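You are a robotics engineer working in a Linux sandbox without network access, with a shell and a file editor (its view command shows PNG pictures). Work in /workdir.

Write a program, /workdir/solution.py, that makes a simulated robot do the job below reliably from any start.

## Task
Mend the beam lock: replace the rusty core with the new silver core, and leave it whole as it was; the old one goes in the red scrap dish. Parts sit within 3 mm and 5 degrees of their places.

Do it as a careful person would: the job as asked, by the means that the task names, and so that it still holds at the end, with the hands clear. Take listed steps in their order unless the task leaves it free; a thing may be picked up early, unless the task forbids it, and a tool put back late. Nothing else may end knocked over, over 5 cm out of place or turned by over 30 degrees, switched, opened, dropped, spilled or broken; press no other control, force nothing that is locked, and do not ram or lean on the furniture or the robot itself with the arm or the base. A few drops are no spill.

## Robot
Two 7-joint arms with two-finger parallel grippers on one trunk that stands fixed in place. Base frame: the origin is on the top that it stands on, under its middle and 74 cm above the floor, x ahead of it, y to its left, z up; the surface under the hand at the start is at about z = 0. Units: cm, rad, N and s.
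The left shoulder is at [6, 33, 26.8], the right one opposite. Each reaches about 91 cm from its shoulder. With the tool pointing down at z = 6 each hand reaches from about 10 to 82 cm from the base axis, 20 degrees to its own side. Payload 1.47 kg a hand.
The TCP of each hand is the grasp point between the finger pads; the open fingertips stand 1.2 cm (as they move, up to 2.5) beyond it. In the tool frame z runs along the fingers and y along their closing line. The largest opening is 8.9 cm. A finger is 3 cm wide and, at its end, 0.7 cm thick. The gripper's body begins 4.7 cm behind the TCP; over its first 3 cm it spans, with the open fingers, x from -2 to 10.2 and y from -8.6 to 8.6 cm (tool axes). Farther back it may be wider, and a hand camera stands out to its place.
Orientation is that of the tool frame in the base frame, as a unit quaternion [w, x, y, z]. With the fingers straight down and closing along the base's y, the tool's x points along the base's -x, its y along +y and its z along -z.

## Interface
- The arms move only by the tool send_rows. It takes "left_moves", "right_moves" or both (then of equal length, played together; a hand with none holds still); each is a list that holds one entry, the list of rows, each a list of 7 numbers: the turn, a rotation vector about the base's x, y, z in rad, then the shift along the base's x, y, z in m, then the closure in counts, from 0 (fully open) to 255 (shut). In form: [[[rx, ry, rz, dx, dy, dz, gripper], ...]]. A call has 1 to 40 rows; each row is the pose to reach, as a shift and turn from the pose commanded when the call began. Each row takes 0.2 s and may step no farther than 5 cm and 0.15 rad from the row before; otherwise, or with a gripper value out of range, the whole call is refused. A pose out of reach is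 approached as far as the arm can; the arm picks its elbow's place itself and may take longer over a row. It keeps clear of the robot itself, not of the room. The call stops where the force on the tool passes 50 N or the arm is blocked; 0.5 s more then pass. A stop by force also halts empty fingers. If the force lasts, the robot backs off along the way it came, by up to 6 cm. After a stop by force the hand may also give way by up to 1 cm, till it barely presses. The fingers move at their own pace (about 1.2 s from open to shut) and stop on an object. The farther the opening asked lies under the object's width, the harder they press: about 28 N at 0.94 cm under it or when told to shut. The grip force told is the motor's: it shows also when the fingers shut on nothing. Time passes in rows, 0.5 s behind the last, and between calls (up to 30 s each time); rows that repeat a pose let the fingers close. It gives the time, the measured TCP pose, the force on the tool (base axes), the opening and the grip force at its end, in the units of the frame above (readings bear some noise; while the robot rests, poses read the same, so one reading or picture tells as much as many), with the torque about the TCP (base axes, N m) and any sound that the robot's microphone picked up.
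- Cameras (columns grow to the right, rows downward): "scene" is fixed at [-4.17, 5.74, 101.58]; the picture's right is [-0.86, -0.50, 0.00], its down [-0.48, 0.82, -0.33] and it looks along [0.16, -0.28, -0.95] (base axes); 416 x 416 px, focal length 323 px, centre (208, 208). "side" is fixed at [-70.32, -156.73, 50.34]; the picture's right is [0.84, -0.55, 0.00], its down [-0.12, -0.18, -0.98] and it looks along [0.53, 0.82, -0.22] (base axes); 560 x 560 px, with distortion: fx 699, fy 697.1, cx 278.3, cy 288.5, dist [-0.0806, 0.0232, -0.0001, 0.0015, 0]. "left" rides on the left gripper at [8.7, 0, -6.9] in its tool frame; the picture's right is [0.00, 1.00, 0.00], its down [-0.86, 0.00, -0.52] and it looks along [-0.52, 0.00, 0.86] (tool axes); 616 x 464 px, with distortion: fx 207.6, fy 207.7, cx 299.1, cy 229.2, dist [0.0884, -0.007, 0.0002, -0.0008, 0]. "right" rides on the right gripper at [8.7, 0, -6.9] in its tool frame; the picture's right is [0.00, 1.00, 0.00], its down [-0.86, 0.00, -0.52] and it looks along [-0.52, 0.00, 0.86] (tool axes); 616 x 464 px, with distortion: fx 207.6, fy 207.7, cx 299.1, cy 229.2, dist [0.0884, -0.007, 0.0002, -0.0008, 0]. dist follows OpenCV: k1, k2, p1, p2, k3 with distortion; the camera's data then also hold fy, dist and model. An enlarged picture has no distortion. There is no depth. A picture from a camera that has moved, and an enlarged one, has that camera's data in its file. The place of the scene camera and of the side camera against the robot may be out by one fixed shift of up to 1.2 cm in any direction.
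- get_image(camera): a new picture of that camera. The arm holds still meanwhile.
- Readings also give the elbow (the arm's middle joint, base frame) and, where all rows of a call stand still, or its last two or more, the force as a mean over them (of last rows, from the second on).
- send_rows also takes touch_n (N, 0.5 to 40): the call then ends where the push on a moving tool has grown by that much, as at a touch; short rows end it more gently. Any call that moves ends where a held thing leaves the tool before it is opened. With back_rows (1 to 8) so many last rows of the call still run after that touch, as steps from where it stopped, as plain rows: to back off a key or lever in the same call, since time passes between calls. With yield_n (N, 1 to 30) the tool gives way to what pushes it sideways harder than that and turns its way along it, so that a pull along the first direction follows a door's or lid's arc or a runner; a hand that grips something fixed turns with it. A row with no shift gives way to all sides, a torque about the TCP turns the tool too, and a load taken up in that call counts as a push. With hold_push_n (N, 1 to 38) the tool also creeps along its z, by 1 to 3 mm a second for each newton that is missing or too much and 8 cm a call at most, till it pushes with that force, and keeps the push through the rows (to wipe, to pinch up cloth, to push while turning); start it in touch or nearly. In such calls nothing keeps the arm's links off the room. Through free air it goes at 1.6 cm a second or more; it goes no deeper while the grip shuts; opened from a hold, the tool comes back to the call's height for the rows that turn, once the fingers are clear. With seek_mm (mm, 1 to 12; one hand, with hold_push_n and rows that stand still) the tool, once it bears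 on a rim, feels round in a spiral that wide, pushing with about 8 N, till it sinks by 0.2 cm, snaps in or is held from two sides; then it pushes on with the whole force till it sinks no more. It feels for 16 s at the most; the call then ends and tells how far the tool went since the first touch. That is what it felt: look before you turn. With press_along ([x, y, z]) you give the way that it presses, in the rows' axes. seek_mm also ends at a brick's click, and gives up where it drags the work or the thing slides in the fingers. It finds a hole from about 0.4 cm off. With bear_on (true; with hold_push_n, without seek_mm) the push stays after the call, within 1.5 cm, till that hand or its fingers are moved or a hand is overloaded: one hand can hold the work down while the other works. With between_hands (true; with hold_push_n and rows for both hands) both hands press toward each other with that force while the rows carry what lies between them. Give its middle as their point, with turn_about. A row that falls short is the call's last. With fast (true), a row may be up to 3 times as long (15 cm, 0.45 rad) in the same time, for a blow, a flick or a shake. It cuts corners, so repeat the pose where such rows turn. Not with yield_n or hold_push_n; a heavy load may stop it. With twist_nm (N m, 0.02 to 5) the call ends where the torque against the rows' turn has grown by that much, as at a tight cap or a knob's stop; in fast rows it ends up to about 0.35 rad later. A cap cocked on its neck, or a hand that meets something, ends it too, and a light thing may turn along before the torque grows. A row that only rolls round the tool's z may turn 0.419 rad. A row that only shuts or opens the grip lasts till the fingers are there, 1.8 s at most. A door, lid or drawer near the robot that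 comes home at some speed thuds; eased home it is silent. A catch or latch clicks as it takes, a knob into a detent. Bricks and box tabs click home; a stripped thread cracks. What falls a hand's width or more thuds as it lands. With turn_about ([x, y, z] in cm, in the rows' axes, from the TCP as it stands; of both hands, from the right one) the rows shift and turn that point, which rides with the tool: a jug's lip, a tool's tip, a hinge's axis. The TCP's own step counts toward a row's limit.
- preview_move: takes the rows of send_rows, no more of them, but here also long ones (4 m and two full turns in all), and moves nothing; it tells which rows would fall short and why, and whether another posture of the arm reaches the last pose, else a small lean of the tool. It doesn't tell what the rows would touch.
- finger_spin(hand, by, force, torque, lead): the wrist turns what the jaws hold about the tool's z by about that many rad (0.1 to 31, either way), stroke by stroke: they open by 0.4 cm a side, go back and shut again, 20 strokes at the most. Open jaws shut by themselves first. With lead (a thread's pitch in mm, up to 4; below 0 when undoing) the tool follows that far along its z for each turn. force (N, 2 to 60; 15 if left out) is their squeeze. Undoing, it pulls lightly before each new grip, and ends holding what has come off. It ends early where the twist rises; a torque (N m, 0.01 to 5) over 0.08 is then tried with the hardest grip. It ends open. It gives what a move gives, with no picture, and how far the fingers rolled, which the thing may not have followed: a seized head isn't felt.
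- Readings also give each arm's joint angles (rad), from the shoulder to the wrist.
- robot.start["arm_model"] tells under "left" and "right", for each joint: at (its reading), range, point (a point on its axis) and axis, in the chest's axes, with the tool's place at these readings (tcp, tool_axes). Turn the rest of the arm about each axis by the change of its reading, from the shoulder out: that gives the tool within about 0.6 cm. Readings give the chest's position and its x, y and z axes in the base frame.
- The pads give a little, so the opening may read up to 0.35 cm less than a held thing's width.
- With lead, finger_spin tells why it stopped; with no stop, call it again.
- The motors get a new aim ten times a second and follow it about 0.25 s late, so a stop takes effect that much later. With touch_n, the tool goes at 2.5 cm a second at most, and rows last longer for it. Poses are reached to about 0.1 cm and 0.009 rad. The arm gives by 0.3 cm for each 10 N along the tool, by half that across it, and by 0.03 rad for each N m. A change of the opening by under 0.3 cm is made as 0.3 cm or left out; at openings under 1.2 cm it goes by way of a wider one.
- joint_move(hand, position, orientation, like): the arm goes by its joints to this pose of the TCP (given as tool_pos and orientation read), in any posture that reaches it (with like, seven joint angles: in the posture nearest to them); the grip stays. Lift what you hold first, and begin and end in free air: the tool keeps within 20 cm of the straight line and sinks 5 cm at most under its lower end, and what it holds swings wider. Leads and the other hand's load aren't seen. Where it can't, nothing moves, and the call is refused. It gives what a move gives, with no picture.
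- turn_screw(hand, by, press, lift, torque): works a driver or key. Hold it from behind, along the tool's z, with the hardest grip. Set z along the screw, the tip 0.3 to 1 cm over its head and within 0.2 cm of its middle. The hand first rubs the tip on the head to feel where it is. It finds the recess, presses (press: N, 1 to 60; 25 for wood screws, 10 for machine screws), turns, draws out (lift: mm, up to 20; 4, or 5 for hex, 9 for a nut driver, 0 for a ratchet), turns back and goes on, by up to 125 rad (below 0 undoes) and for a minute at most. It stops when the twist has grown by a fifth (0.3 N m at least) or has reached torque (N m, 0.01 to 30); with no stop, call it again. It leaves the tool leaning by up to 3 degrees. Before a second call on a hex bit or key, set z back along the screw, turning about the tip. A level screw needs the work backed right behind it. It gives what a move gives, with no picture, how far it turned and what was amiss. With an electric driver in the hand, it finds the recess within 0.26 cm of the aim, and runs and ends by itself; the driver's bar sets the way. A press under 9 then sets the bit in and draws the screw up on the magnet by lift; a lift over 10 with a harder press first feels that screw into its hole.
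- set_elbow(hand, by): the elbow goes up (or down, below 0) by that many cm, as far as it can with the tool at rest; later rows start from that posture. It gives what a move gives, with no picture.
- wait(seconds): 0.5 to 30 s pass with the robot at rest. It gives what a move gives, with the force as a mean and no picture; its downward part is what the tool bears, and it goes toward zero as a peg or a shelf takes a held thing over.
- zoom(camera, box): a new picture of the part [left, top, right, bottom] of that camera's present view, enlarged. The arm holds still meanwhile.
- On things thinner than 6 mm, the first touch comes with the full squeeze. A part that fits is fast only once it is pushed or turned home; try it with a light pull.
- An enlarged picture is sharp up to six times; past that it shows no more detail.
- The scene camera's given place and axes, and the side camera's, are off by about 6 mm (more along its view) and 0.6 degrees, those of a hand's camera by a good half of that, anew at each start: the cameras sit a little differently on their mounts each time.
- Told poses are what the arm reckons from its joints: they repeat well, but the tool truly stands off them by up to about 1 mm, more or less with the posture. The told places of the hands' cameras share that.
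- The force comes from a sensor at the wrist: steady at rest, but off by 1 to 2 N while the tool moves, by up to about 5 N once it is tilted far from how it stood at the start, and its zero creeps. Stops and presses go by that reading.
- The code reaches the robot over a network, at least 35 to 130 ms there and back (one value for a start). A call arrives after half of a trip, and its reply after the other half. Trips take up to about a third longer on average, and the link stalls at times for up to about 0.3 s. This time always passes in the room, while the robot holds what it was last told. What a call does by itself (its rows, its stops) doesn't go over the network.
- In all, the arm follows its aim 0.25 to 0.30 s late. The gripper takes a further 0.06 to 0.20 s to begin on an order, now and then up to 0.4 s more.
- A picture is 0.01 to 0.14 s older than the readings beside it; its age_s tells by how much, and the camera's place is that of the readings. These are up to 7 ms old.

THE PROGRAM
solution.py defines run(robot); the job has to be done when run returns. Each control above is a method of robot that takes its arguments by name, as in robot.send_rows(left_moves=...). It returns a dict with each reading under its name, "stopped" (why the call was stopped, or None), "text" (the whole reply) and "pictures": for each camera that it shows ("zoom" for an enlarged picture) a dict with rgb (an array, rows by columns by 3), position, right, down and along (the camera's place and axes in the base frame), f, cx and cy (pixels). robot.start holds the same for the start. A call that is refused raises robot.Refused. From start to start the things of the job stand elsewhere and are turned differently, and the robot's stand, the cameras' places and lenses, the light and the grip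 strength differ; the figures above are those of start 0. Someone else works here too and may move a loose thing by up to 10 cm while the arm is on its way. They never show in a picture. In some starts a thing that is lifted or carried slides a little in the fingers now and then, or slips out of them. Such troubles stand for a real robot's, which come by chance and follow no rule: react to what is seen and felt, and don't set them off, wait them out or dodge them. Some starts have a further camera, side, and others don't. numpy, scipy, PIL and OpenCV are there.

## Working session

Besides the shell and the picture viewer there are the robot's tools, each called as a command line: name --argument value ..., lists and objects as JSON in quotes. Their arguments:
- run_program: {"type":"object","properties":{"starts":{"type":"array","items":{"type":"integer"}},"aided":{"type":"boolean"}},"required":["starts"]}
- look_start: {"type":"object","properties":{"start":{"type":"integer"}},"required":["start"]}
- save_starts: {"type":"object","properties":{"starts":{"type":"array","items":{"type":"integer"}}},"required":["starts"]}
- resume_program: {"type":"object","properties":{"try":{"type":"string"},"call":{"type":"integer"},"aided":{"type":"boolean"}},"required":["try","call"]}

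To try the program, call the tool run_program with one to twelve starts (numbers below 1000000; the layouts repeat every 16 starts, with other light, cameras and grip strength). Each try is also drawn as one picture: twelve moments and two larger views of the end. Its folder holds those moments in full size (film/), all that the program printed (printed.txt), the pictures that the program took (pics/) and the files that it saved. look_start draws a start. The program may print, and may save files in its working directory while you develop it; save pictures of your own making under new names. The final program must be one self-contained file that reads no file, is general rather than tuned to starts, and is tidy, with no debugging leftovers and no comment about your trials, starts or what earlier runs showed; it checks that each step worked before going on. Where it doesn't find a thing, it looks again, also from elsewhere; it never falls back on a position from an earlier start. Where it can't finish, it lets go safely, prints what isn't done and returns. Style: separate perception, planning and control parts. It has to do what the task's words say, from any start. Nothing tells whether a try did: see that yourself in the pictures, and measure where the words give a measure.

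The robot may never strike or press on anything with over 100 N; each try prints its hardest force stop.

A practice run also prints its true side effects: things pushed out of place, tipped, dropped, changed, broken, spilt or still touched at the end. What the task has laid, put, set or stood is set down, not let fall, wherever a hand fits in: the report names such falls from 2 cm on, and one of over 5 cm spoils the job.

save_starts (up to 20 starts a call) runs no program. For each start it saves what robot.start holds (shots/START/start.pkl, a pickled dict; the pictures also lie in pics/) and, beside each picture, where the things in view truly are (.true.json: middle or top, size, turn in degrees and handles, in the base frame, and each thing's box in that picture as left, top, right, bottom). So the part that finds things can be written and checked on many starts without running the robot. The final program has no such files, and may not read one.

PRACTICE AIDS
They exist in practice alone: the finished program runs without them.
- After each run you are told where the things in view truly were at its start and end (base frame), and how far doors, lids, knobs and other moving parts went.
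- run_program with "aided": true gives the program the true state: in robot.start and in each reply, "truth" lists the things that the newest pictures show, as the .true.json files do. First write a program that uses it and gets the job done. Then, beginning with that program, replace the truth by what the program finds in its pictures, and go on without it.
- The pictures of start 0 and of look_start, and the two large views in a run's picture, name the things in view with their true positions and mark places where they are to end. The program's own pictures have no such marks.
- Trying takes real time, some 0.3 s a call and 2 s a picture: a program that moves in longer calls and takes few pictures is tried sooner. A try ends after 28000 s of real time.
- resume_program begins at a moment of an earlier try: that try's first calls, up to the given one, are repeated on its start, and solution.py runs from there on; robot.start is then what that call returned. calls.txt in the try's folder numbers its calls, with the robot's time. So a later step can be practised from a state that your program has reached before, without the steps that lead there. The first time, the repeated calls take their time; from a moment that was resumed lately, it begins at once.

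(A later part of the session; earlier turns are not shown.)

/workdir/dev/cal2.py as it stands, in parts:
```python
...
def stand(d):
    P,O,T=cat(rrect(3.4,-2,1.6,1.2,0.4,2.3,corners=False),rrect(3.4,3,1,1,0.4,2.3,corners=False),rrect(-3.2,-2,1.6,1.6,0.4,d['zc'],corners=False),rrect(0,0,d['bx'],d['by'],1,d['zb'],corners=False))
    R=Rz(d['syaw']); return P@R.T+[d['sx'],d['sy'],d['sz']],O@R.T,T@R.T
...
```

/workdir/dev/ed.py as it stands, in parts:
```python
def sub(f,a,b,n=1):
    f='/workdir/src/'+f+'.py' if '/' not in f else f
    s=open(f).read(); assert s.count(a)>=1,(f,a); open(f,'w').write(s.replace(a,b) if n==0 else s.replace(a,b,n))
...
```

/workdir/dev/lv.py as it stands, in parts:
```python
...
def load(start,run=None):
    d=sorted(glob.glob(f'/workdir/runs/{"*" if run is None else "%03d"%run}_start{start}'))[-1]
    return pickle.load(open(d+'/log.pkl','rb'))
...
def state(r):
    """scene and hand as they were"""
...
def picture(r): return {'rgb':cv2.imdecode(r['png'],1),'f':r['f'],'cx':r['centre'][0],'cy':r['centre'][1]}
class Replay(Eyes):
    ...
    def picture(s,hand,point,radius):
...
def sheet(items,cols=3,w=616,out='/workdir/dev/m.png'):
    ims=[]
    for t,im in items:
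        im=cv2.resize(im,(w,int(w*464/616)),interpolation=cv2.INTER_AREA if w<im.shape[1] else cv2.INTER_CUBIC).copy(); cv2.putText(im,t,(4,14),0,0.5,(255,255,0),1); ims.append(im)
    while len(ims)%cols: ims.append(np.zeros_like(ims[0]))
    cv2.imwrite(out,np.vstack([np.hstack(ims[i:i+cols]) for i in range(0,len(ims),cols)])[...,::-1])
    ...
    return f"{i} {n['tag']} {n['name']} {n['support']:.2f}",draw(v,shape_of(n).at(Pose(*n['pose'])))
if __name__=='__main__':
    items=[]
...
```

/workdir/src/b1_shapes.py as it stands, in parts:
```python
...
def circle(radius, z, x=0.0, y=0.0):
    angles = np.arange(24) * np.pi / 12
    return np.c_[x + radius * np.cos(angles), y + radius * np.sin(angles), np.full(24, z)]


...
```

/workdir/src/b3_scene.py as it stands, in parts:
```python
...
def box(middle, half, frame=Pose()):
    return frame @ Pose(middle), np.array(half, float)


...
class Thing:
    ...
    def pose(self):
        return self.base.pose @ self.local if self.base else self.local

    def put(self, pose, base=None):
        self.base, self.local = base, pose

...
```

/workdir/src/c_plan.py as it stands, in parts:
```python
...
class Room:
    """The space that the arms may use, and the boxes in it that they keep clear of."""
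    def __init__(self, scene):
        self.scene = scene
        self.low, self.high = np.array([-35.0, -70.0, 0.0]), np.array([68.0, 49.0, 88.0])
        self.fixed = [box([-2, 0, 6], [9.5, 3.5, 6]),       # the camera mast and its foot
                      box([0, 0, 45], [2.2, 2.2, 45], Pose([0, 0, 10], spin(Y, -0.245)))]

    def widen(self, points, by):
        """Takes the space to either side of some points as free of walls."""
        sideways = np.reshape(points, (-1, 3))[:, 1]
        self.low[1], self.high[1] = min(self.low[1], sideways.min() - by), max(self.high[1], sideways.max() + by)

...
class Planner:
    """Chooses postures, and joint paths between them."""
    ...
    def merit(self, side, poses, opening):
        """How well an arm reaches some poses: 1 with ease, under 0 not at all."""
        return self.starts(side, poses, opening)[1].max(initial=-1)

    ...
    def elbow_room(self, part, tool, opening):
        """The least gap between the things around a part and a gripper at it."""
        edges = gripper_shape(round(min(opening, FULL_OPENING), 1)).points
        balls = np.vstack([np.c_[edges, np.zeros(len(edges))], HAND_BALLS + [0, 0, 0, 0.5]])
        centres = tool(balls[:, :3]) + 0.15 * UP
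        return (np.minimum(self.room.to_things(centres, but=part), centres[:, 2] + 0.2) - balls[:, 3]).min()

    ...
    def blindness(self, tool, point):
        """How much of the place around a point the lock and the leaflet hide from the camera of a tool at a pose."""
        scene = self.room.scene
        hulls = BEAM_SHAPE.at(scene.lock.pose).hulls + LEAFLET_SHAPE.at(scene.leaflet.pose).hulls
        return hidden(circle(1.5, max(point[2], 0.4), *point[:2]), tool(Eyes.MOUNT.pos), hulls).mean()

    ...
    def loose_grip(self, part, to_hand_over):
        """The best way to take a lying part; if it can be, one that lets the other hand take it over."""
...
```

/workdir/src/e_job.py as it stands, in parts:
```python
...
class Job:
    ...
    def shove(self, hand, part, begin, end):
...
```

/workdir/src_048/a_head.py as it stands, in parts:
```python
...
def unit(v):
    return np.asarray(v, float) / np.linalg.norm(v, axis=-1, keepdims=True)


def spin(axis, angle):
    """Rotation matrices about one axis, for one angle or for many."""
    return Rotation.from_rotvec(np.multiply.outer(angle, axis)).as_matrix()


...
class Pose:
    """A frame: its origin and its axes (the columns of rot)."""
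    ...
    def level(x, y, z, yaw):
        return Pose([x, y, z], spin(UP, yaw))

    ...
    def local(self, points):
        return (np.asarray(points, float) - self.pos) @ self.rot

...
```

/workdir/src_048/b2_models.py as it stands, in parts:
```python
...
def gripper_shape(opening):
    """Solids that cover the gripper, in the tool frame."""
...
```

View /workdir/start0/pics/000_side.png

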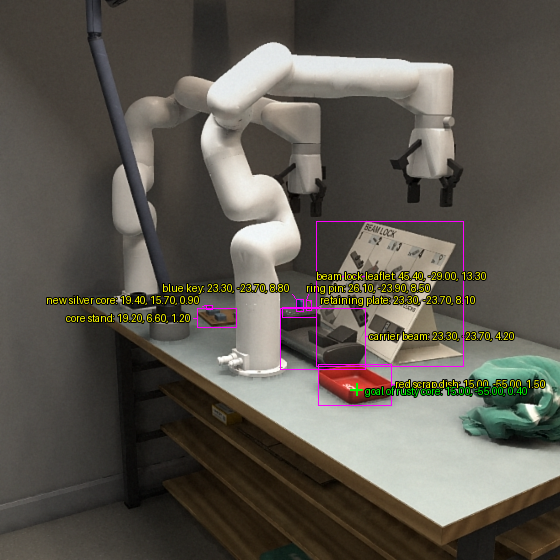

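```bash
cd /workdir/dev; cat > z2.py <<'E'
from lv import *
L=load(23)
items=[]
for i in (15,91,92):
    r=L[i]; im=picture(r)['rgb'].copy(); cam=Pose(*r['camera'])
    def pr(p):
        s=cam.local(p); return s[...,:2]/s[...,2:]*r['f']+r['centre']
    for rad,z,c in((5,0,(255,0,0)),(5,2,(0,255,0))):
        for x in pr(circle(rad,z)): cv2.circle(im,tuple(int(v) for v in x),1,c,-1)
    items.append((str(i),im))
im=cv2.imread('/workdir/start0/pics/000_side.png')[...,::-1]
items.append(('side',cv2.resize(im[230:350,100:260],(616,464),interpolation=cv2.INTER_CUBIC)))
sheet(items,2)
E
python z2.py; ls /workdir/shots/7 /workdir/shots/7/pics
```

```text
/workdir/shots/7:
pics
start.pkl

/workdir/shots/7/pics:
000_left.json
000_left.png
000_left.true.json
000_right.json
000_right.png
000_right.true.json
000_scene.json
000_scene.png
000_scene.true.json
000_side.json
000_side.png
000_side.true.json
```

View /workdir/dev/m.png

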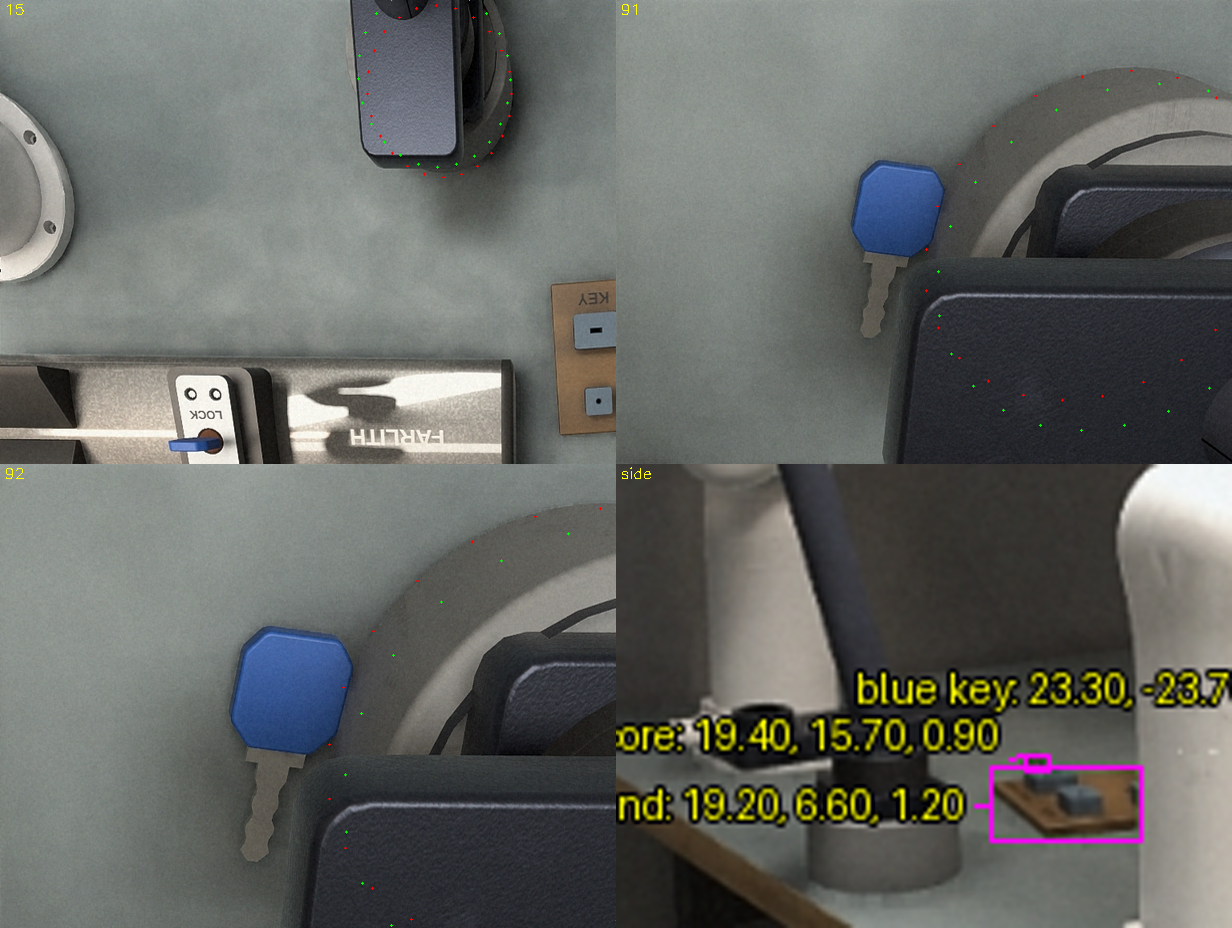

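```bash
cd /workdir/dev; cat > z2.py <<'E'
from lv import *
L=load(23)
def ray(i,px):
    r=L[i]; cam=Pose(*r['camera']); d=np.r_[(np.array(px)-r['centre'])/r['f'],1]; return cam.pos,unit(cam.rot@d)
def tri(*rays):
    A=sum(np.eye(3)-np.outer(d,d) for o,d in rays); b=sum((np.eye(3)-np.outer(d,d))@o for o,d in rays); p=np.linalg.solve(A,b)
    return p,[np.linalg.norm(np.cross(p-o,d)) for o,d in rays]
p,e=tri(ray(15,(458,154)),ray(91,(305,294))); print(p,e)
def at(i,px,z):
    o,d=ray(i,px); return o+d*(z-o[2])/d[2]
for px in((364,156),(458,154),(354,0),(455,0),(400,5)): print(px,at(15,px,p[2]))
for z in (3,3.5,4,4.5): print(z,np.linalg.norm(at(91,(1160-616,98),z)[:2]),np.linalg.norm(at(91,(975-616,250),z)[:2]))
for z in (5,6,7,8): print(z,at(91,(1040-616,167),z),at(91,(900-616,258),z))
import json
for k in (7,4,1):
  s=pickle.load(open(f'/workdir/shots/{k}/start.pkl','rb')); print(k,list(s['pictures']))
s=pickle.load(open(f'/workdir/shots/0/start.pkl','rb'))['pictures']['side']
im=s['rgb']; print({k:v for k,v in s.items() if k!='rgb'})
cam=Pose(s['position'],np.array([s['right'],s['down'],s['along']]).T)
def pr(p):
    q=cam.local(p); return cv2.projectPoints(q.reshape(-1,3),np.zeros(3),np.zeros(3),np.array([[s['f'],0,s['cx']],[0,s['fy'],s['cy']],[0,0,1]]),np.array(s['dist']))[0].reshape(-1,2)
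big=cv2.resize(im[200:350,80:280],(1200,900),interpolation=cv2.INTER_CUBIC)
for z in (0,4,8,12):
  for x in pr(circle(5,z)): cv2.circle(big,tuple(int(v) for v in (x+0.5-[80,200])*6),1,(255,0,0),-1)
for x in pr(np.array([[5.5,2.5,p[2]],[5.5,-2.5,p[2]]])): cv2.circle(big,tuple(int(v) for v in (x+0.5-[80,200])*6),3,(0,255,0),-1)
cv2.imwrite('m.png',big[...,::-1])
E
python z2.py
```

```text
[4.63 1.19 1.17] [np.float64(0.6166651561102652), np.float64(0.6166651561102636)]
(364, 156) [ 4.14 -5.24  1.17]
(458, 154) [4.   1.29 1.17]
(354, 0) [-4.66 -5.12  1.17]
(455, 0) [-4.67  1.44  1.17]
(400, 5) [-4.4  -2.15  1.17]
3 4.821447968040988 4.436309386165937
3.5 4.9251527400749415 4.602809102668319
4 5.037253893478204 4.772788213355633
4.5 5.1572039257147315 4.94588799424374
5 [ 3.63 -3.6   5.  ] [ 6.69 -1.37  5.  ]
6 [ 3.95 -3.83  6.  ] [ 6.88 -1.7   6.  ]
7 [ 4.27 -4.07  7.  ] [ 7.06 -2.04  7.  ]
8 [ 4.59 -4.31  8.  ] [ 7.25 -2.37  8.  ]
7 ['scene', 'right', 'left', 'side']
4 ['scene', 'right', 'left', 'side']
1 ['scene', 'right', 'left', 'side']
{'position': array([ -70.32, -156.73,   50.34]), 'right': array([ 0.84, -0.55,  0.  ]), 'down': array([-0.12, -0.18, -0.98]), 'along': array([ 0.53,  0.82, -0.22]), 'f': 699.0, 'cx': 278.3, 'cy': 288.5, 'fy': 697.1, 'dist': array([-0.08,  0.02, -0.  ,  0.  ,  0.  ]), 'model': 'radial', 'age_s': 0.03}
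```

View /workdir/dev/m.png

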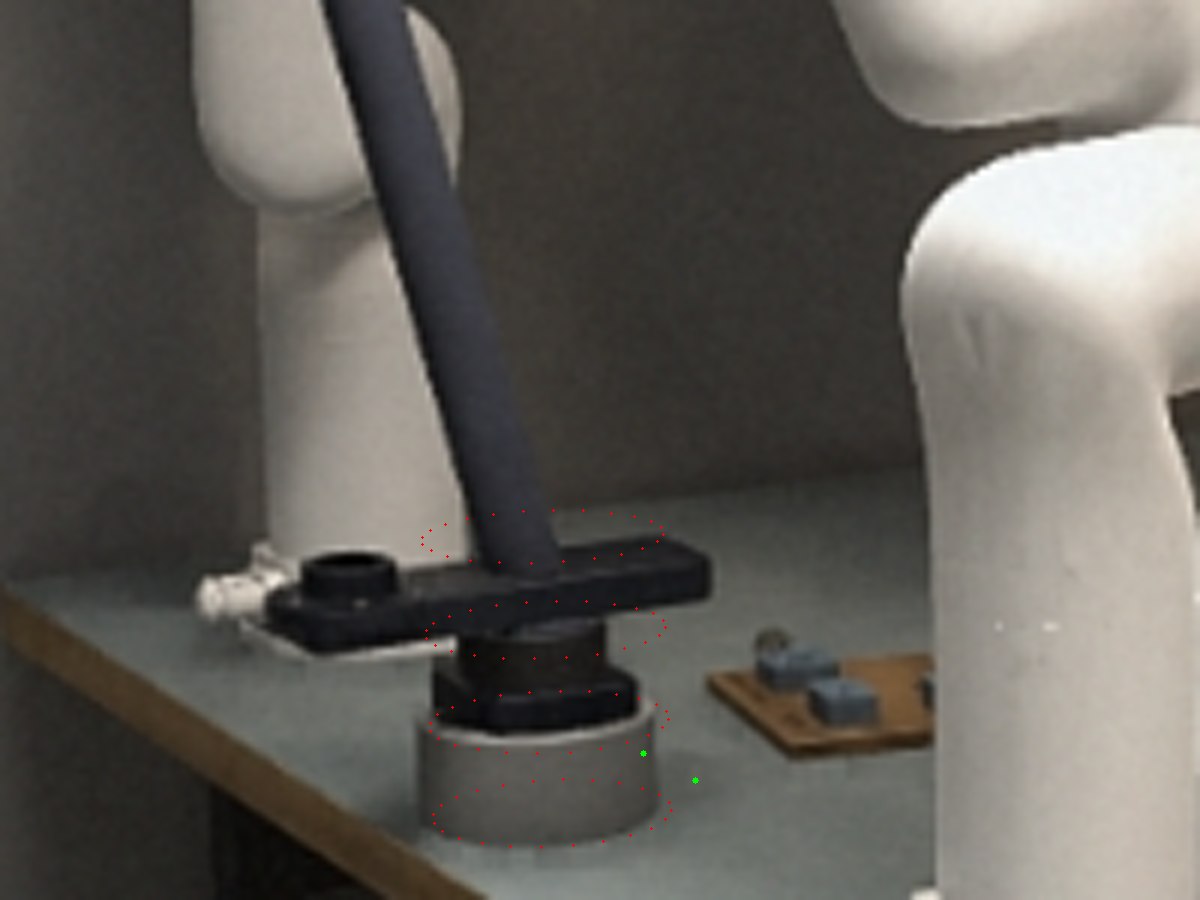

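```bash
cd /workdir/dev; cp -r ../src ../src_051; cat ed.py; python - <<'E'
from ed import *
sub('c_plan','''        self.fixed = [box([-2, 0, 6], [9.5, 3.5, 6]),       # the camera mast and its foot
                      box([0, 0, 45], [2.2, 2.2, 45], Pose([0, 0, 10], spin(Y, -0.245)))]
''','''        # The camera mast with its bar, the block under that, and its round foot.
        self.fixed = [box([0, 0, 45], [2.2, 2.2, 45], Pose([0, 0, 10], spin(Y, -0.245))),
                      box([-2.5, 0, 9.7], [10.2, 2.9, 1.4]), box([0, 0, 5], [3.7, 3.7, 3.5])]
        self.fixed += [box([0, 0, 2], [5, 1.35, 2], Pose.level(0, 0, 0, yaw)) for yaw in np.arange(6) * np.pi / 6]
''')
E
cat > z1.py <<'E'
from lv import *
import sys
def setup(st,i):
    L=load(st); r=L[i]; sc,hand,by=state(r)
    start=pickle.load(open(f'/workdir/shots/{st%16}/start.pkl','rb')); room=Room(sc); room.widen(sc.lock.pose.pos,60)
    return L,sc,by,Planner(start,room)
def show(p,part,pl):
    if not p.side: return print(' none')
    t=p.poses[1]; print(' ',p.side,round(p.rank,2),p.hold,'open',round(p.opening,2),'at',t.pos,'z',t.rot[:,2],'x',t.rot[:,0],'room',round(pl.elbow_room(part,t,p.opening),2),'merit',round(pl.merit(p.side,p.poses,p.opening),2),'blind',pl.blindness(p.poses[0],part.middle),'shift',p.poses[-1].pos-t.pos)
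if __name__=='__main__':
  for st,idx in((17,(80,100,140)),(23,(92,))):
    for i in idx:
        L,sc,by,pl=setup(st,i)
        ns=[n for r in L[:i+1] for n in r['notes'] if n['name']=='key' and n['pose'] is not None and n['support']>0.5]
        sc.key.put(Pose(*ns[-1]['pose'])); print(st,i,sc.key.middle,sc.key.pose.rot[:,2],'lock',sc.lock.pose.pos,sc.lock.pose.yaw,'stand',sc.stand.pose.pos,sc.stand.pose.yaw)
        t=time.time(); show(pl.loose_grip(sc.key,True),sc.key,pl); t1=time.time(); show(pl.shove(sc.key),sc.key,pl); print('  t',t1-t,time.time()-t1)
E
python z1.py; python lv.py 17: 79 80 81 100
```

```text
def sub(f,a,b,n=1):
    f='/workdir/src/'+f+'.py' if '/' not in f else f
    s=open(f).read(); assert s.count(a)>=1,(f,a); open(f,'w').write(s.replace(a,b) if n==0 else s.replace(a,b,n))
def between(f,a,b,new):
    f='/workdir/src/'+f+'.py' if '/' not in f else f
    s=open(f).read(); i=s.index(a); j=s.index(b,i); open(f,'w').write(s[:i]+new+s[j:])
17 80 [22.64 39.01  0.3 ] [ 0.99 -0.14 -0.04] lock [20.47 17.72  0.06] -1.6727275908159007 stand [19.91 46.53 -0.02] -1.534328787389849
  left -4.19 Hold.BODY open 6.34 at [22.65 39.76  2.54] z [ 0.  0. -1.] x [-0.05  1.    0.  ] room -0.16 merit 0.01 blind 0.0 shift [0. 0. 0.]
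  left -3.63 None open 0 at [19.37 41.26  2.9 ] z [-0.08 -0.29 -0.96] x [ 0.25  0.92 -0.3 ] room -0.43 merit 0.52 blind 0.0 shift [ 5.12 -1.37  0.  ]
  t 2.6430749893188477 3.161665439605713
17 100 [22.6  39.02  0.36] [ 0.99 -0.15 -0.01] lock [20.46 17.72  0.01] -1.6725632375247366 stand [19.91 46.53 -0.02] -1.534328787389849
  left -3.48 Hold.BODY open 5.59 at [23.57 40.53  2.78] z [ 0.  0. -1.] x [-0.34 -0.94  0.  ] room 0.01 merit 0.22 blind 0.4166666666666667 shift [0. 0. 0.]
  left -2.76 None open 0 at [17.96 39.74  2.72] z [ 0.   -0.3  -0.96] x [-1.  0.  0.] room -0.02 merit -0.14 blind 0.0 shift [5.3 0.  0. ]
  t 2.0156068801879883 2.065363883972168
17 140 [22.56 38.94  0.32] [ 0.99 -0.15  0.02] lock [20.46 17.65  0.  ] -1.6727739245431268 stand [19.91 46.53 -0.02] -1.534328787389849
  left -3.36 Hold.BODY open 5.59 at [23.52 40.46  2.77] z [ 0.  0. -1.] x [0.34 0.94 0.  ] room -0.0 merit 0.23 blind 0.0 shift [0. 0. 0.]
  left -4.26 None open 0 at [19.55 39.54  2.76] z [-0.34  0.   -0.94] x [ 0.  1. -0.] room -0.42 merit 0.08 blind 0.0 shift [5.3 0.  0. ]
  t 2.087043046951294 3.0420472621917725
23 92 [6.25 0.05 0.32] [-0.12 -0.99  0.01] lock [ 22.98 -14.71  -0.  ] -1.569647246543937 stand [17.33 14.64 -0.01] -1.5032862471869273
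 none
 none
  t 1.6033811569213867 16.389597177505493
```

View /workdir/dev/m.png

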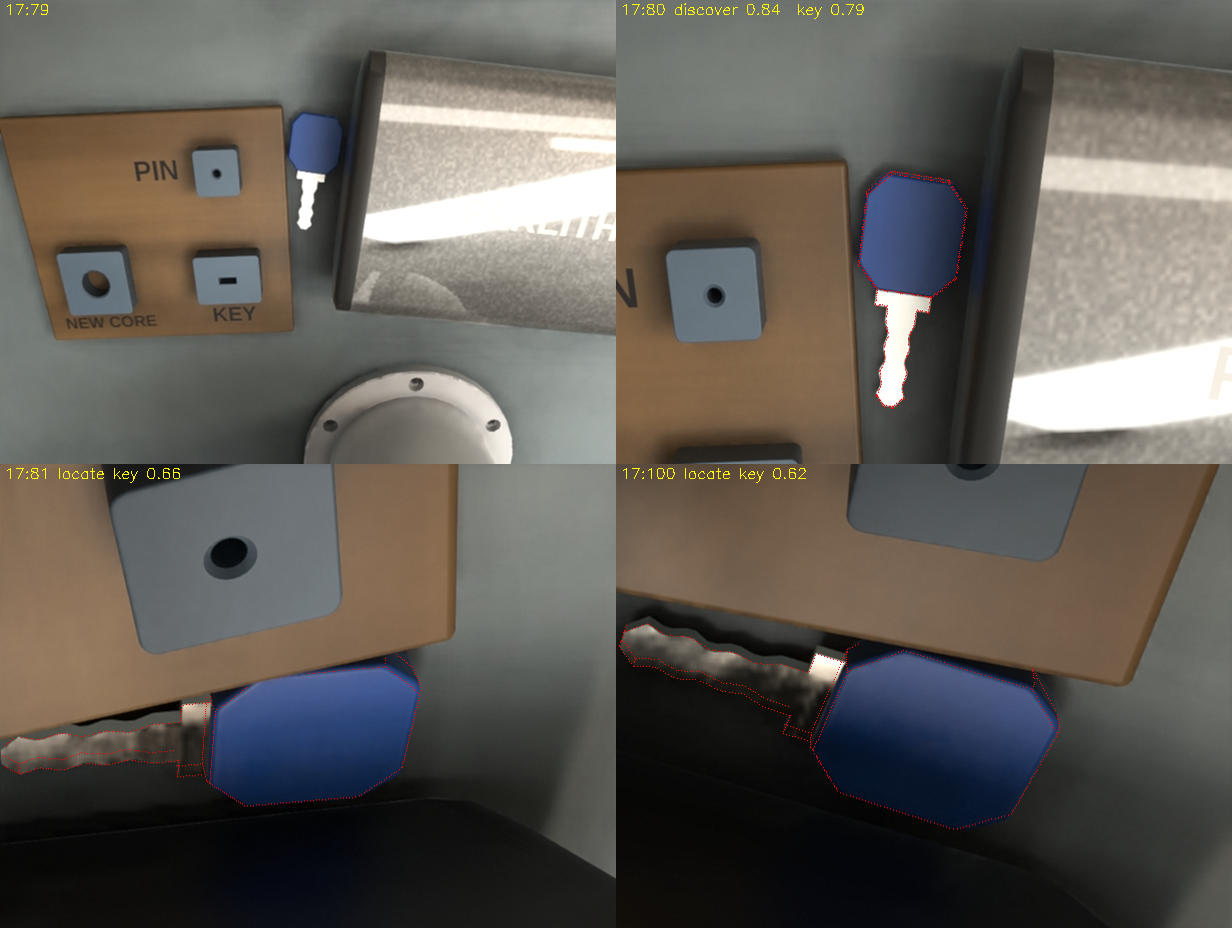

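```bash
cd /workdir; cat src/b2_models.py; sed -n 140,215p src/b3_scene.py; cat src/a_head.py | sed -n 1,89p
```

```text
# =============================================================================
# Perception: what the things look like
# =============================================================================

def slab(half_thickness, *profile):
    """The edges of a flat piece that stands in the x-z plane, from its half widths at some heights."""
    contour = np.array([[-x, 0, z] for x, z in profile[::-1]] + [[x, 0, z] for x, z in profile])
    normals, half = unit(np.cross(np.diff(contour, axis=0), Y)), half_thickness * Y
    return ([(a + s * half, b + s * half, s * Y, normal) for a, b, normal in zip(contour, contour[1:], normals) for s in (-1, 1)]
            + [(a - half, a + half, one, two) for a, one, two in zip(contour[1:], normals, normals[1:]) if a[2] < 0.3])


def hoop(radius, wire, z):
    """A ring of wire that stands in the x-z plane."""
    around, over = (angles.ravel() for angles in np.meshgrid(np.arange(96) * np.pi / 48, np.arange(12) * np.pi / 6))

    def normal(around, over):
        return np.c_[np.cos(over) * np.cos(around), np.sin(over), np.cos(over) * np.sin(around)]

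    points = radius * normal(around, 0 * over) + wire * normal(around, over) + z * UP
    along, across = (Shape(points, unit(np.cross(*pair)), np.stack(pair, 1), np.zeros(len(points), bool), [])
                     for pair in [(normal(around, over - 0.26), normal(around, over + 0.26)),
                                  (normal(around - 0.033, over + 0.01), normal(around + 0.033, over + 0.01))])
    return along + across


def turned_part(*profile):
    """A round solid about the z axis, from its radii at some heights."""
    return np.vstack([circle(radius, z) for radius, z in profile])


HOUSING = prism(oblong(2.8, 4.7, 0.7, 7.5), 4.7)
BEAM = np.vstack([oblong(19.8, half_width, 0.3, z) for half_width, z in ((3.5, 0.1), (5.45, 2.4), (5.45, 3.6))])
BEAM_SHAPE = Shape.of([BEAM, HOUSING], spacing=0.4)

HOUSING_SHAPE = Shape.of(
    [HOUSING]
    + [prism(oblong(1.3, 1.4, 0.2, 7.7, y=y), 7.5) for y in (-2.8, 2.8)]
    + [np.vstack([prism(circle(0.3, 8.25, x, -3), 7.7), circle(0.2, 8.35, x, -3)]) for x in (-0.8, 0.8)],
    [circle(0.22, 7.7, y=2.8), circle(0.72, 7.5)])

PLATE_SHAPE = Shape.of(
    [prism(oblong(1.68, 4.18, 0.6, 0.78), 0)],
    [circle(0.86, 0.8), circle(0.22, 0.8, y=2.8), circle(0.4, 0.8, -0.8, -3), circle(0.4, 0.8, 0.8, -3)])
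PLATE_SHAPE += Shape.of(
    rims=[circle(0.86, 0.0), circle(0.22, 0.0, y=2.8), circle(0.4, 0.0, -0.8, -3), circle(0.4, 0.0, 0.8, -3)]).at(Pose(rot=DOWN))

PLATE_LETTERS = grid(1, 0.1) * [1.1, 0.25, 0] + [0, -1.6, 0.8]      # where its upper side bears a word

CORE_BARREL = Shape.of(
    [turned_part((0.45, 0), (0.61, 0.15), (0.61, 0.41)), turned_part((0.61, 0.55), (0.61, 2.2)),
     turned_part((0.95, 2.2), (0.95, 2.4)), turned_part((0.755, 2.4), (0.755, 3.12), (0.68, 3.2))], spacing=0.06)

WAFER = np.array([[-0.21, 0.61, 0], [0.21, 0.61, 0], [0.21, 0.61, 0.09], [-0.21, 0.61, 0.09]])

CORE_SLOT = Shape.of(rims=[oblong(0.39, 0.121, 0.005, 3.2)], spacing=0.04)

CORE_SHAPE = CORE_BARREL + CORE_SLOT + Shape.of(
    [cuboid((0.55 * s, 0.95 * s), (-0.14, 0.14), (1.92, 2.2)) for s in (-1, 1)],
    lines=[(*WAFER[[k - 1, k]] * [1, s, 1] + z * UP, s * Y)
           for s in (-1, 1) for z in (0.745, 0.995, 1.245, 1.495) for k in range(4)], spacing=0.06)

KEY_SHAPE = Shape.of(
    [np.vstack([cuboid((inset - x, x - inset), (-y, y), (4 - z + inset, 4 + z - inset))
                for x, z in ((0.68, 1.28), (1.18, 0.78)) for inset, y in ((0.0, 0.18), (0.03, 0.27), (0.1, 0.3))])],
    lines=slab(0.1, (0.12, 0.0), (0.35, 0.25), (0.26, 0.52), (0.34, 0.82), (0.25, 1.1), (0.31, 1.42), (0.25, 1.7),
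               (0.35, 2.0), (0.35, 2.35), (0.65, 2.35), (0.65, 2.7)), spacing=0.04)

PIN_SHAFT = Shape.of([turned_part((0.06, 0.0), (0.11, 0.12), (0.11, 2.3)), turned_part((0.36, 2.3), (0.36, 2.55))],
                     spacing=0.03)
PIN_SHAPE = PIN_SHAFT + hoop(0.95, 0.115, 3.58)

# Seen from the plane of its ring, the pin shows only the ring's outer side.
PIN_EDGE_ON = PIN_SHAFT + Shape.of(
    [turned_part(*[(0.95 + 0.115 * np.cos(over), 0.115 * np.sin(over)) for over in np.arange(-3, 4) * np.pi / 6])],
    spacing=0.03).at(Pose([0, 0, 3.58], spin(X, np.pi / 2)))

STAND_BLOCKS = [(1.6, 1.2, 2.3, 3.4, -2.0), (1.0, 1.0, 2.3, 3.4, 3.0), (1.6, 1.6, 2.1, -3.2, -2.0)]

STAND_SHAPE = (
    Shape.of([prism(oblong(6.47, 5.47, 0.1, 0.87), 0)], spacing=0.3)
    + Shape.of([prism(oblong(a, b, 0.2, top, x, y), 0.9) for a, b, top, x, y in STAND_BLOCKS],
               [oblong(0.45, 0.18, 0.01, 2.3, 3.4, -2), circle(0.25, 2.3, 3.4, 3), circle(0.7, 2.1, -3.2, -2)]))

DISH_SHAPE = Shape.of(rims=[oblong(6.42, 4.95, 1.0, 2.97)], spacing=0.2)

# The leaflet's sheet leans back from its lower edge. Its lower half is looked for, with the lines between its panels.
SHEET = Pose(rot=spin(X, -0.47))
LEAFLET_SHAPE = Shape.of(
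    lines=[(SHEET([x, 0, 0.9]), SHEET([x, 0, 14.5]), SHEET(-Y)) for x in (-21.0, -10.0, 5.0, 21.0)]
    + [(SHEET([-20.0, 0, z]), SHEET([20.0, 0, z]), SHEET(-Y)) for z in (0.1, 14.5)], spacing=0.3)
LEAFLET_SHAPE.hulls += Shape.of([SHEET(cuboid((-21, 21), (0.1, 0.5), (0, 30)))]).hulls


def finger_lines(opening):
    """Edges of the two fingers that stand out against the background, in the tool frame."""
    tip, lines = fingertip(opening), []
    for s in (-1, 1):
        inner, outer = s * opening / 2, s * (opening / 2 + 0.694)
        lines += [([-1.437, inner, tip - 2.7], [-1.437, inner, tip - 0.5], X),
                  ([-1.1, inner, tip - 0.189], [1.1, inner, tip - 0.189], X),
                  ([1.62, outer, tip - 0.9], [1.62, outer, tip - 0.35], X),
                  ([1.57, outer - s * 0.12, tip - 0.255], [1.57, outer - s * 0.38, tip - 0.255], X)]
    return Shape.of(lines=lines, spacing=0.05)


@functools.lru_cache
def gripper_shape(opening):
    """Solids that cover the gripper, in the tool frame."""
    half, tip, solids = opening / 2, fingertip(opening), [cuboid((-2.5, 3.2), (-5, 5), (-14, -4.2))]
    for s in (-1, 1):
        solids += [cuboid((-1.55, 1.7), (s * (half - 0.03), s * (half + 0.8)), (tip - 5.5, tip - 0.15)),
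                   np.vstack([cuboid((-1.6, 1.7), (s * (half + 0.2), s * (half + 1.8)), [tip - 2.2]),
                              cuboid((-1.9, 1.9), (s * 1.0, s * (4.5 + 0.6 * half)), [-5])])]
    return Shape.of(solids, spacing=0.6)
            rests=[lying(0.3, 0), lying(1.18, 0, np.pi / 2)], stem=2.2, play=(0.015, 0.05, 0.01))
        self.pin = Part(
            "ring pin", PIN_SHAPE, [box([0, 0, 2.35], [1.1, 0.4, 2.35])], 3.6, (0, 0, 2.4),
            tint=lambda r, g, b: np.maximum((r + g) / 2 - b, 0.15), length=4.7, width=0.24, grips=from_above(5.4, 0),
            home=Socket(lock, [Pose([0, 2.8, 6.2])], 2.3), berth=Socket(stand, either_way(3.4, 3, 0.9), 1.4, 0.2),
            rests=[lying(0.66, -0.12), lying(0.1, 0.11)], stem=1.9, play=(0.02, 0.05, 0.02), in_grip=PIN_EDGE_ON)
        self.plate = Part(
            "plate", PLATE_SHAPE, [box([0, 0, 0.4], [1.7, 4.2, 0.4])], 6.0, (0, 0, 0.8),
            length=0.8, width=3.4, grips=from_above(2.57, np.pi / 2),
            home=Socket(lock, [Pose([0, 0, 7.7])], 0.8),
            rests=[Pose()], play=(0.02, 0.06, 0.01))
        self.old_core = self.core("rusty core", lambda r, g, b: r > 1.5 * b)
        self.new_core = self.core("new core", lambda r, g, b: r < 1.5 * b)
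        self.things = [self.lock, self.stand, self.dish, self.leaflet,
                       self.key, self.pin, self.plate, self.old_core, self.new_core]
        for part in (self.key, self.pin, self.plate, self.old_core):
            part.put(part.home.seats[0], lock)

    def core(self, name, colour):
        return Part(
            name, CORE_SHAPE, [box([0, 0, 1.6], [0.95, 0.95, 1.6])], 3.0, (0, 0, 2.4), CORE_BARREL, colour,
            length=3.2, width=1.48, grips=from_above(5.04, np.pi / 2),
            home=Socket(self.lock, either_way(0, 0, 5.3), 2.2),
            rests=[lying(0.6, 0.164), Pose(), Pose([0, 0, 3.2], DOWN)], stem=1.55, play=(0.02, 0.06, 0.06),
            in_grip=CORE_BARREL, round=True)

    def known(self):
        return [thing for thing in self.things
                if thing.local is not None and (thing.base is None or thing.base.pose is not None)]

    def standing(self, but=None):
        """The known things that no hand holds."""
        return [thing for thing in self.known() if thing is not but and thing.base in (None, *self.things)]

    def parts_points(self):
        """The points of each part whose place is known."""
        return [part.pose(part.shape.points) for part in self.known() if isinstance(part, Part)]

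    def lies_free(self, part, pose):
        """Whether a part at a pose rests on the bare table, apart from the other parts."""
        return part.on_table(pose) and all(np.linalg.norm((other.middle - pose(part.spot))[:2]) > 3.2 for other in self.standing(part)
                                           if isinstance(other, Part) and other.base is None)

    def ground(self, points, but=None, roofs=True):
        """The height of what a thing would lie on at each point; without roofs, it lies under what overhangs."""
        heights = np.zeros(len(points))
        for thing in self.standing(but):
            if thing in (self.lock, self.stand, self.dish) or (thing is self.plate and thing.upright):
                for frame, half in thing.boxes:
                    top = thing.pose @ frame @ Pose(half[2] * UP)
                    on_top = points - np.outer(top.local(points)[:, 2] / top.rot[2, 2], UP)
                    over = np.all(np.abs(top.local(on_top)[:, :2]) < half[:2], axis=1) & (roofs or frame.pos[2] < half[2] + 0.5)
                    heights[over] = np.maximum(heights[over], on_top[over, 2])
        return heights


def best_of(fits, near=None):
    """Of some poses with their supports, the one that is borne out best; a small move from a pose is preferred."""
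    return max(fits, key=lambda entry: entry[1] - (0.1 * sum(near.gap(entry[0])) if near else 0), default=(near, 0))


class Eyes:
    """Finds things with the hands' cameras, and enters them in the scene."""

    MOUNT = Pose([8.67, 0, -6.9], spin(Y, -np.radians(31.16)) @ spin(UP, np.pi / 2))
    SURE = 0.52     # the share of a shape's edges that a picture has to bear out
    LIKELY = 0.4    # the same, for a thing that is expected at its place
    CERTAIN = 0.63  # the same, for a small part that may be anywhere
    POSSIBLE = 0.3  # the same, for a part of which only a rough pose has been tried
    NARROW = 8      # the radius up to which a search also tries unlikely poses

    def __init__(self, robot, scene):
        self.robot, self.scene = robot, scene
        self.mounts = {}        # how the cameras sit on their hands, once that is measured

    # ---- pictures
"""Replaces the rusty core of the beam lock with the new silver one.

Parts: geometry, perception, planning, control, and the job that joins them.
Lengths are in cm, angles in rad unless a name says degrees, forces in N.
"""
import contextlib
import enum
import functools
import itertools
from dataclasses import dataclass, replace

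import cv2
import numpy as np
from scipy.spatial import ConvexHull
from scipy.spatial.distance import cdist
from scipy.spatial.transform import Rotation

# =============================================================================
# Geometry
# =============================================================================

X, Y, UP = np.eye(3)
DOWN = np.diag([-1.0, 1.0, -1.0])       # the tool with its fingers straight down
SIDES = ("left", "right")
FULL_OPENING = 8.88


class Failure(Exception):
    """A step that could not be done."""


def other_side(side):
    return SIDES[1 - SIDES.index(side)]


def unit(v):
    return np.asarray(v, float) / np.linalg.norm(v, axis=-1, keepdims=True)


def spin(axis, angle):
    """Rotation matrices about one axis, for one angle or for many."""
    return Rotation.from_rotvec(np.multiply.outer(angle, axis)).as_matrix()


def rotvec(rot):
    return Rotation.from_matrix(rot).as_rotvec()


class Pose:
    """A frame: its origin and its axes (the columns of rot)."""

    def __init__(self, pos=(0, 0, 0), rot=np.eye(3)):
        self.pos, self.rot = np.array(pos, float), np.array(rot, float)

    @staticmethod
    def level(x, y, z, yaw):
        return Pose([x, y, z], spin(UP, yaw))

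    @property
    def yaw(self):
        return np.arctan2(self.rot[1, 0], self.rot[0, 0])

    def __call__(self, points):
        return np.asarray(points, float) @ self.rot.T + self.pos

    def __matmul__(self, other):
        return Pose(self(other.pos), self.rot @ other.rot)

    def inverse(self):
        return Pose(-self.pos @ self.rot, self.rot.T)

    def local(self, points):
        return (np.asarray(points, float) - self.pos) @ self.rot

    def shifted(self, by):
        return Pose(self.pos + by, self.rot)

    def turned(self, axis, angle):
        """This frame, turned about one of its own axes."""
        return Pose(self.pos, self.rot @ spin(axis, angle))

    def gap(self, other):
        """Distance and angle to another frame."""
        return np.linalg.norm(self.pos - other.pos), np.linalg.norm(rotvec(self.rot.T @ other.rot))


def fingertip(opening):
    """How far the fingertips stand beyond the TCP at an opening."""
    return np.sqrt(5.5 ** 2 - (opening / 2 - 0.8935) ** 2) - 2.969
```

```bash
cd /workdir/dev; grep -n "def circle" -A6 ../src/b1_shapes.py; grep -n "hidden(" ../src/*.py; grep -n "blindness\|elbow_room\|openness\|cramp\|to_things" ../src/*.py | cut -c1-150; python - <<'E'
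from lv import *
print(len(gripper_shape(0.0).points), len(gripper_shape(3.0).points))
E
sh lg.sh 17 'zzzz' | sed -n '/put the rusty/,$p' | grep -v "by joints\|insert\|touch" | tail -75 | cut -c1-170
```

```text
7:def circle(radius, z, x=0.0, y=0.0):
8-    angles = np.arange(24) * np.pi / 12
9-    return np.c_[x + radius * np.cos(angles), y + radius * np.sin(angles), np.full(24, z)]
10-
11-
12-def oblong(half_x, half_y, corner, z, x=0.0, y=0.0):
13-    """A level rectangle with rounded corners."""
../src/b1_shapes.py:72:def hidden(points, eye, hulls):
../src/b1_shapes.py:118:        inside[inside] = ~hidden(points[inside], self.camera.pos, self.blockers if blockers is None else blockers)
../src/b1_shapes.py:135:            keep = keep[~hidden(shape.points[keep], self.camera.pos, shape.hulls)]
../src/c_plan.py:411:        return hidden(circle(1.5, max(point[2], 0.4), *point[:2]), tool(Eyes.MOUNT.pos), hulls).mean()
../src/c_plan.py:213:    def to_things(self, points, parts=True, but=None):
../src/c_plan.py:231:        return np.minimum(self.to_bounds(points).min(-1), self.to_things(points, parts))
../src/c_plan.py:392:    def elbow_room(self, part, tool, opening):
../src/c_plan.py:397:        return (np.minimum(self.room.to_things(centres, but=part), centres[:, 2] + 0.2) - balls[:, 3]).min()
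../src/c_plan.py:399:    def openness(self, points, but=None):
../src/c_plan.py:401:        return np.minimum(self.room.to_things(points, but=but), self.room.to_bounds(points)[:, :2].min(1))
../src/c_plan.py:403:    def cramp(self, points):
../src/c_plan.py:407:    def blindness(self, tool, point):
../src/c_plan.py:419:        plans, best = [replace(plan, rank=plan.rank - 0.5 * self.blindness(plan.poses[0], part.middle)) for plan in plans], Plan(
../src/c_plan.py:445:            if part.base is None and self.elbow_room(part, poses[-1], part.width + SPARE_OPENING) < 0:
../src/c_plan.py:500:            room = self.elbow_room(part, tool, opening)
../src/c_plan.py:502:                room = min(room, *(self.elbow_room(part, tool, share * width) for share in (0.1, 0.6)))
../src/c_plan.py:519:            gain = np.subtract(*(np.clip(self.openness(ring + by, part), -0.4, 0.4).mean() - 0.1 * self.cramp(middle + by)
../src/c_plan.py:521:            in_the_way = self.room.to_things(points + np.outer(np.arange(1, 6) / 5, shift)[:, None], parts=False).min()
../src/c_plan.py:531:                    room = min(self.elbow_room(part, tool.shifted(share * shift), 0) for share in (0, 0.5, 1))
../src/c_plan.py:553:        lack = np.maximum(radius + 2 - self.openness(spots + 0.5 * UP), self.cramp(spots))
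../src/c_plan.py:573:                options.append((self.ease(hand, [tool]) - self.blindness(tool, point) - 0.03 * away - 0.01 * yaw
../src/c_plan.py:582:                   key=lambda tool: self.ease(hand, [tool]) - self.blindness(tool, point) + 0.4 * tool.gap(hand.aim)[1])
452 457
   [116] discover 0.66  l key 0.64 err [ 0.12 -0.    0.  ] yaw -179.9 tilt 89.4/90
   [116] discover 0.63  l key 0.33 err [1.43 1.15 0.01] yaw 100.4 tilt 89.8/90
   [116] discover 0.63  l key 0.37 err [ 2.7  -0.72 -0.  ] yaw -17.8 tilt 90.2/90
   [116] discover 0.54  l key 0.33 err [ 0.39 -0.68  0.87] yaw 96.2 tilt 90.0/90
   [116] discover 0.69 lean l key 0.55 err [ 0.23 -0.13  0.4 ] yaw 179.7 tilt 89.3/90
   [116] discover 0.56 lean l key 0.5 err [ 0.32 -0.15  0.55] yaw -179.6 tilt 91.9/90
   [116] discover 0.67 lean l key 0.44 err [ 0.44 -0.39  1.17] yaw -174.1 tilt 117.5/90
   [116] discover 0.61 lean l key 0.54 err [ 1.54 -1.4   1.32] yaw -87.8 tilt 120.6/90
   [116] discover 0.60 lean l key 0.54 err [ 1.55 -1.4   1.33] yaw -87.7 tilt 120.6/90
   [116] discover 0.63 lean l key 0.32 err [ 2.9  -1.13  0.93] yaw -8.9 tilt 61.5/90
   [116] discover 0.62 lean l key 0.38 err [ 1.56 -2.12  1.27] yaw -91.0 tilt 73.7/90
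   [116] discover 0.57 lean l key 0.38 err [ 1.57 -2.11  1.26] yaw -91.8 tilt 70.2/90
   [117] locate l key 0.16 err [0.15 0.78 0.01] yaw -179.2 tilt 89.3/90
  TROUBLE the key is not where it was
   [118] locate l beam lock 0.8 err [-0.02  0.  ] yaw 0.1 tilt 0.0/0
   change [23.09 39.53  1.21] 11.92 0.31
   change [16.53 50.48  1.47] 9.9 0.18
   change [16.38 42.82  1.7 ] 7.21 0.27
   change [25.82 47.58  0.97] 5.42 0.2
   change [25.72 52.93  0.85] 2.1 0.09
   change [43.63 -8.92  0.6 ] 0.51 0.01
   change [ 31.27 -40.85   0.6 ] 0.45 0.0
   [129] discover 0.58  l key 0.28 err [ 0.05  0.54 -0.  ] yaw 162.4 tilt 90.4/90
   [129] discover 0.58  l key 0.29 err [1.87 1.04 0.01] yaw 73.1 tilt 89.5/90
   [129] discover 0.56  l key 0.63 err [-0.05 -0.01 -0.  ] yaw -179.7 tilt 90.4/90
   [129] discover 0.61  l key 0.33 err [0.08 0.09 0.87] yaw 91.5 tilt 90.4/90
   [129] discover 0.57  l key 0.33 err [ 2.69 -0.53  0.88] yaw 82.1 tilt 89.7/90
   [129] discover 0.50  l key 0.32 err [-0.03 -0.14  0.88] yaw 105.6 tilt 90.5/90
   [129] discover 0.62 lean l key 0.58 err [-0.03 -0.06  0.17] yaw -179.9 tilt 89.3/90
   [129] discover 0.55 lean l key 0.32 err [ 2.64 -0.42  0.42] yaw -6.3 tilt 90.5/90
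   [129] discover 0.54 lean l key 0.59 err [-0.04 -0.05  0.13] yaw 179.9 tilt 89.4/90
   [129] discover 0.59 lean l key 0.45 err [ 0.07 -0.38  1.03] yaw -174.3 tilt 113.1/90
   [129] discover 0.56 lean l key 0.45 err [ 0.07 -0.38  1.01] yaw -174.3 tilt 113.0/90
   [129] discover 0.51 lean l key 0.32 err [ 1.53 -1.15  1.22] yaw -76.3 tilt 124.9/90
   [129] discover 0.62 lean l key 0.36 err [ 1.13 -2.12  1.21] yaw -91.0 tilt 61.6/90
   [129] discover 0.55 lean l key 0.36 err [ 1.11 -2.11  1.18] yaw -89.9 tilt 62.6/90
   [129] discover 0.54 lean l key 0.33 err [ 0.35 -1.03  0.97] yaw -147.3 tilt 60.7/90
   [129] discover 0.63 lean l key 0.37 err [ 0.06 -0.04  0.8 ] yaw -171.9 tilt 90.3/90
   [129] discover 0.52 lean l key 0.4 err [ 0.05 -0.25  0.81] yaw -179.9 tilt 89.8/90
   [129] discover 0.56 lean l key 0.42 err [ 1.3  -1.74  1.95] yaw -88.6 tilt 31.8/90
   [129] discover 0.53 lean l key 0.41 err [ 1.31 -1.78  1.96] yaw -88.7 tilt 32.8/90
   [129] discover 0.53 lean l key 0.39 err [1.42 0.01 2.02] yaw 90.0 tilt 34.9/90
   [129] discover 0.58 lean l key 0.34 err [0.09 0.17 0.89] yaw 95.6 tilt 90.7/90
   [129] discover 0.57 lean l key 0.33 err [0.09 0.09 0.88] yaw 83.8 tilt 90.5/90
   [129] discover 0.56 lean l key 0.33 err [ 2.69 -0.53  0.88] yaw 82.1 tilt 89.7/90
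   [129] discover 0.37 lean l key 0.34 err [ 1.43 -0.13  2.42] yaw 90.3 tilt 177.9/90
   [129] discover 0.47 lean l key 0.36 err [ 1.34 -0.93  2.19] yaw -82.1 tilt 7.0/90
   [130] locate l key 0.61 err [-0.02 -0.02  0.05] yaw 179.4 tilt 90.5/90
  pick left -4.77 [-3.03  0.65] skew 0.93 lean -0.94 0 None
   STOP 903 send_rows stopped in row 12 (left hand): the force on the tool changed by as much as was asked; the commanded pose now lies on the row's line, as far along as
   shoved [-0.02 -0.06  0.62] [-5.32  0.03  0.62]
   [131] locate r beam lock 0.78 err [ 0.03 -0.  ] yaw 0.1 tilt 0.0/0
   [133] discover 0.85  l key 0.72 err [-0.    0.08 -0.  ] yaw -179.9 tilt 90.9/90
   [133] discover 0.82  l key 0.47 err [1.57 1.3  0.02] yaw 88.8 tilt 89.9/90
   [133] discover 0.79  l key 0.42 err [1.56 1.28 0.01] yaw 89.7 tilt 91.1/90
   [134] locate l key 0.21 err [0.04 0.65 0.01] yaw 178.7 tilt 90.2/90
  TROUBLE the key is not where it was
   [135] locate l beam lock 0.78 err [-0.03  0.05] yaw 0.2 tilt 0.0/0
   [137] discover 0.76  l key 0.71 err [-0.04 -0.06  0.02] yaw 179.6 tilt 89.0/90
   [137] discover 0.67  l key 0.29 err [ 0.87 -1.37  0.  ] yaw -101.7 tilt 90.1/90
   [137] discover 0.66  l key 0.33 err [ 0.24  0.75 -0.01] yaw 151.9 tilt 90.3/90
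   [138] locate l key 0.18 err [0.08 0.77 0.01] yaw 178.5 tilt 88.7/90
  TROUBLE the key is not where it was
   [139] locate l beam lock 0.78 err [-0.04  0.05] yaw 0.2 tilt 0.0/0
   [141] discover 0.75  l key 0.73 err [-0.05 -0.03  0.02] yaw 179.9 tilt 89.9/90
   [141] discover 0.67  l key 0.35 err [ 0.91 -1.56  0.02] yaw -98.5 tilt 89.8/90
   [141] discover 0.63  l key 0.33 err [ 0.18  0.71 -0.01] yaw 154.7 tilt 89.9/90
   [142] locate l key 0.2 err [0.08 0.8  0.02] yaw -178.6 tilt 90.4/90
  TROUBLE the key is not where it was
   [143] locate l beam lock 0.78 err [-0.03  0.02] yaw 0.1 tilt 0.0/0
   [145] discover 0.88  l key 0.73 err [-0.06  0.05  0.01] yaw 179.8 tilt 90.1/90
   [145] discover 0.81  l key 0.52 err [ 1.53  1.12 -0.01] yaw 89.6 tilt 89.8/90
   [145] discover 0.78  l key 0.48 err [ 1.54  1.11 -0.  ] yaw 89.5 tilt 90.2/90
   [146] locate l key 0.19 err [0.02 0.53 0.  ] yaw 166.4 tilt 90.2/90
  TROUBLE the key is not where it was
```

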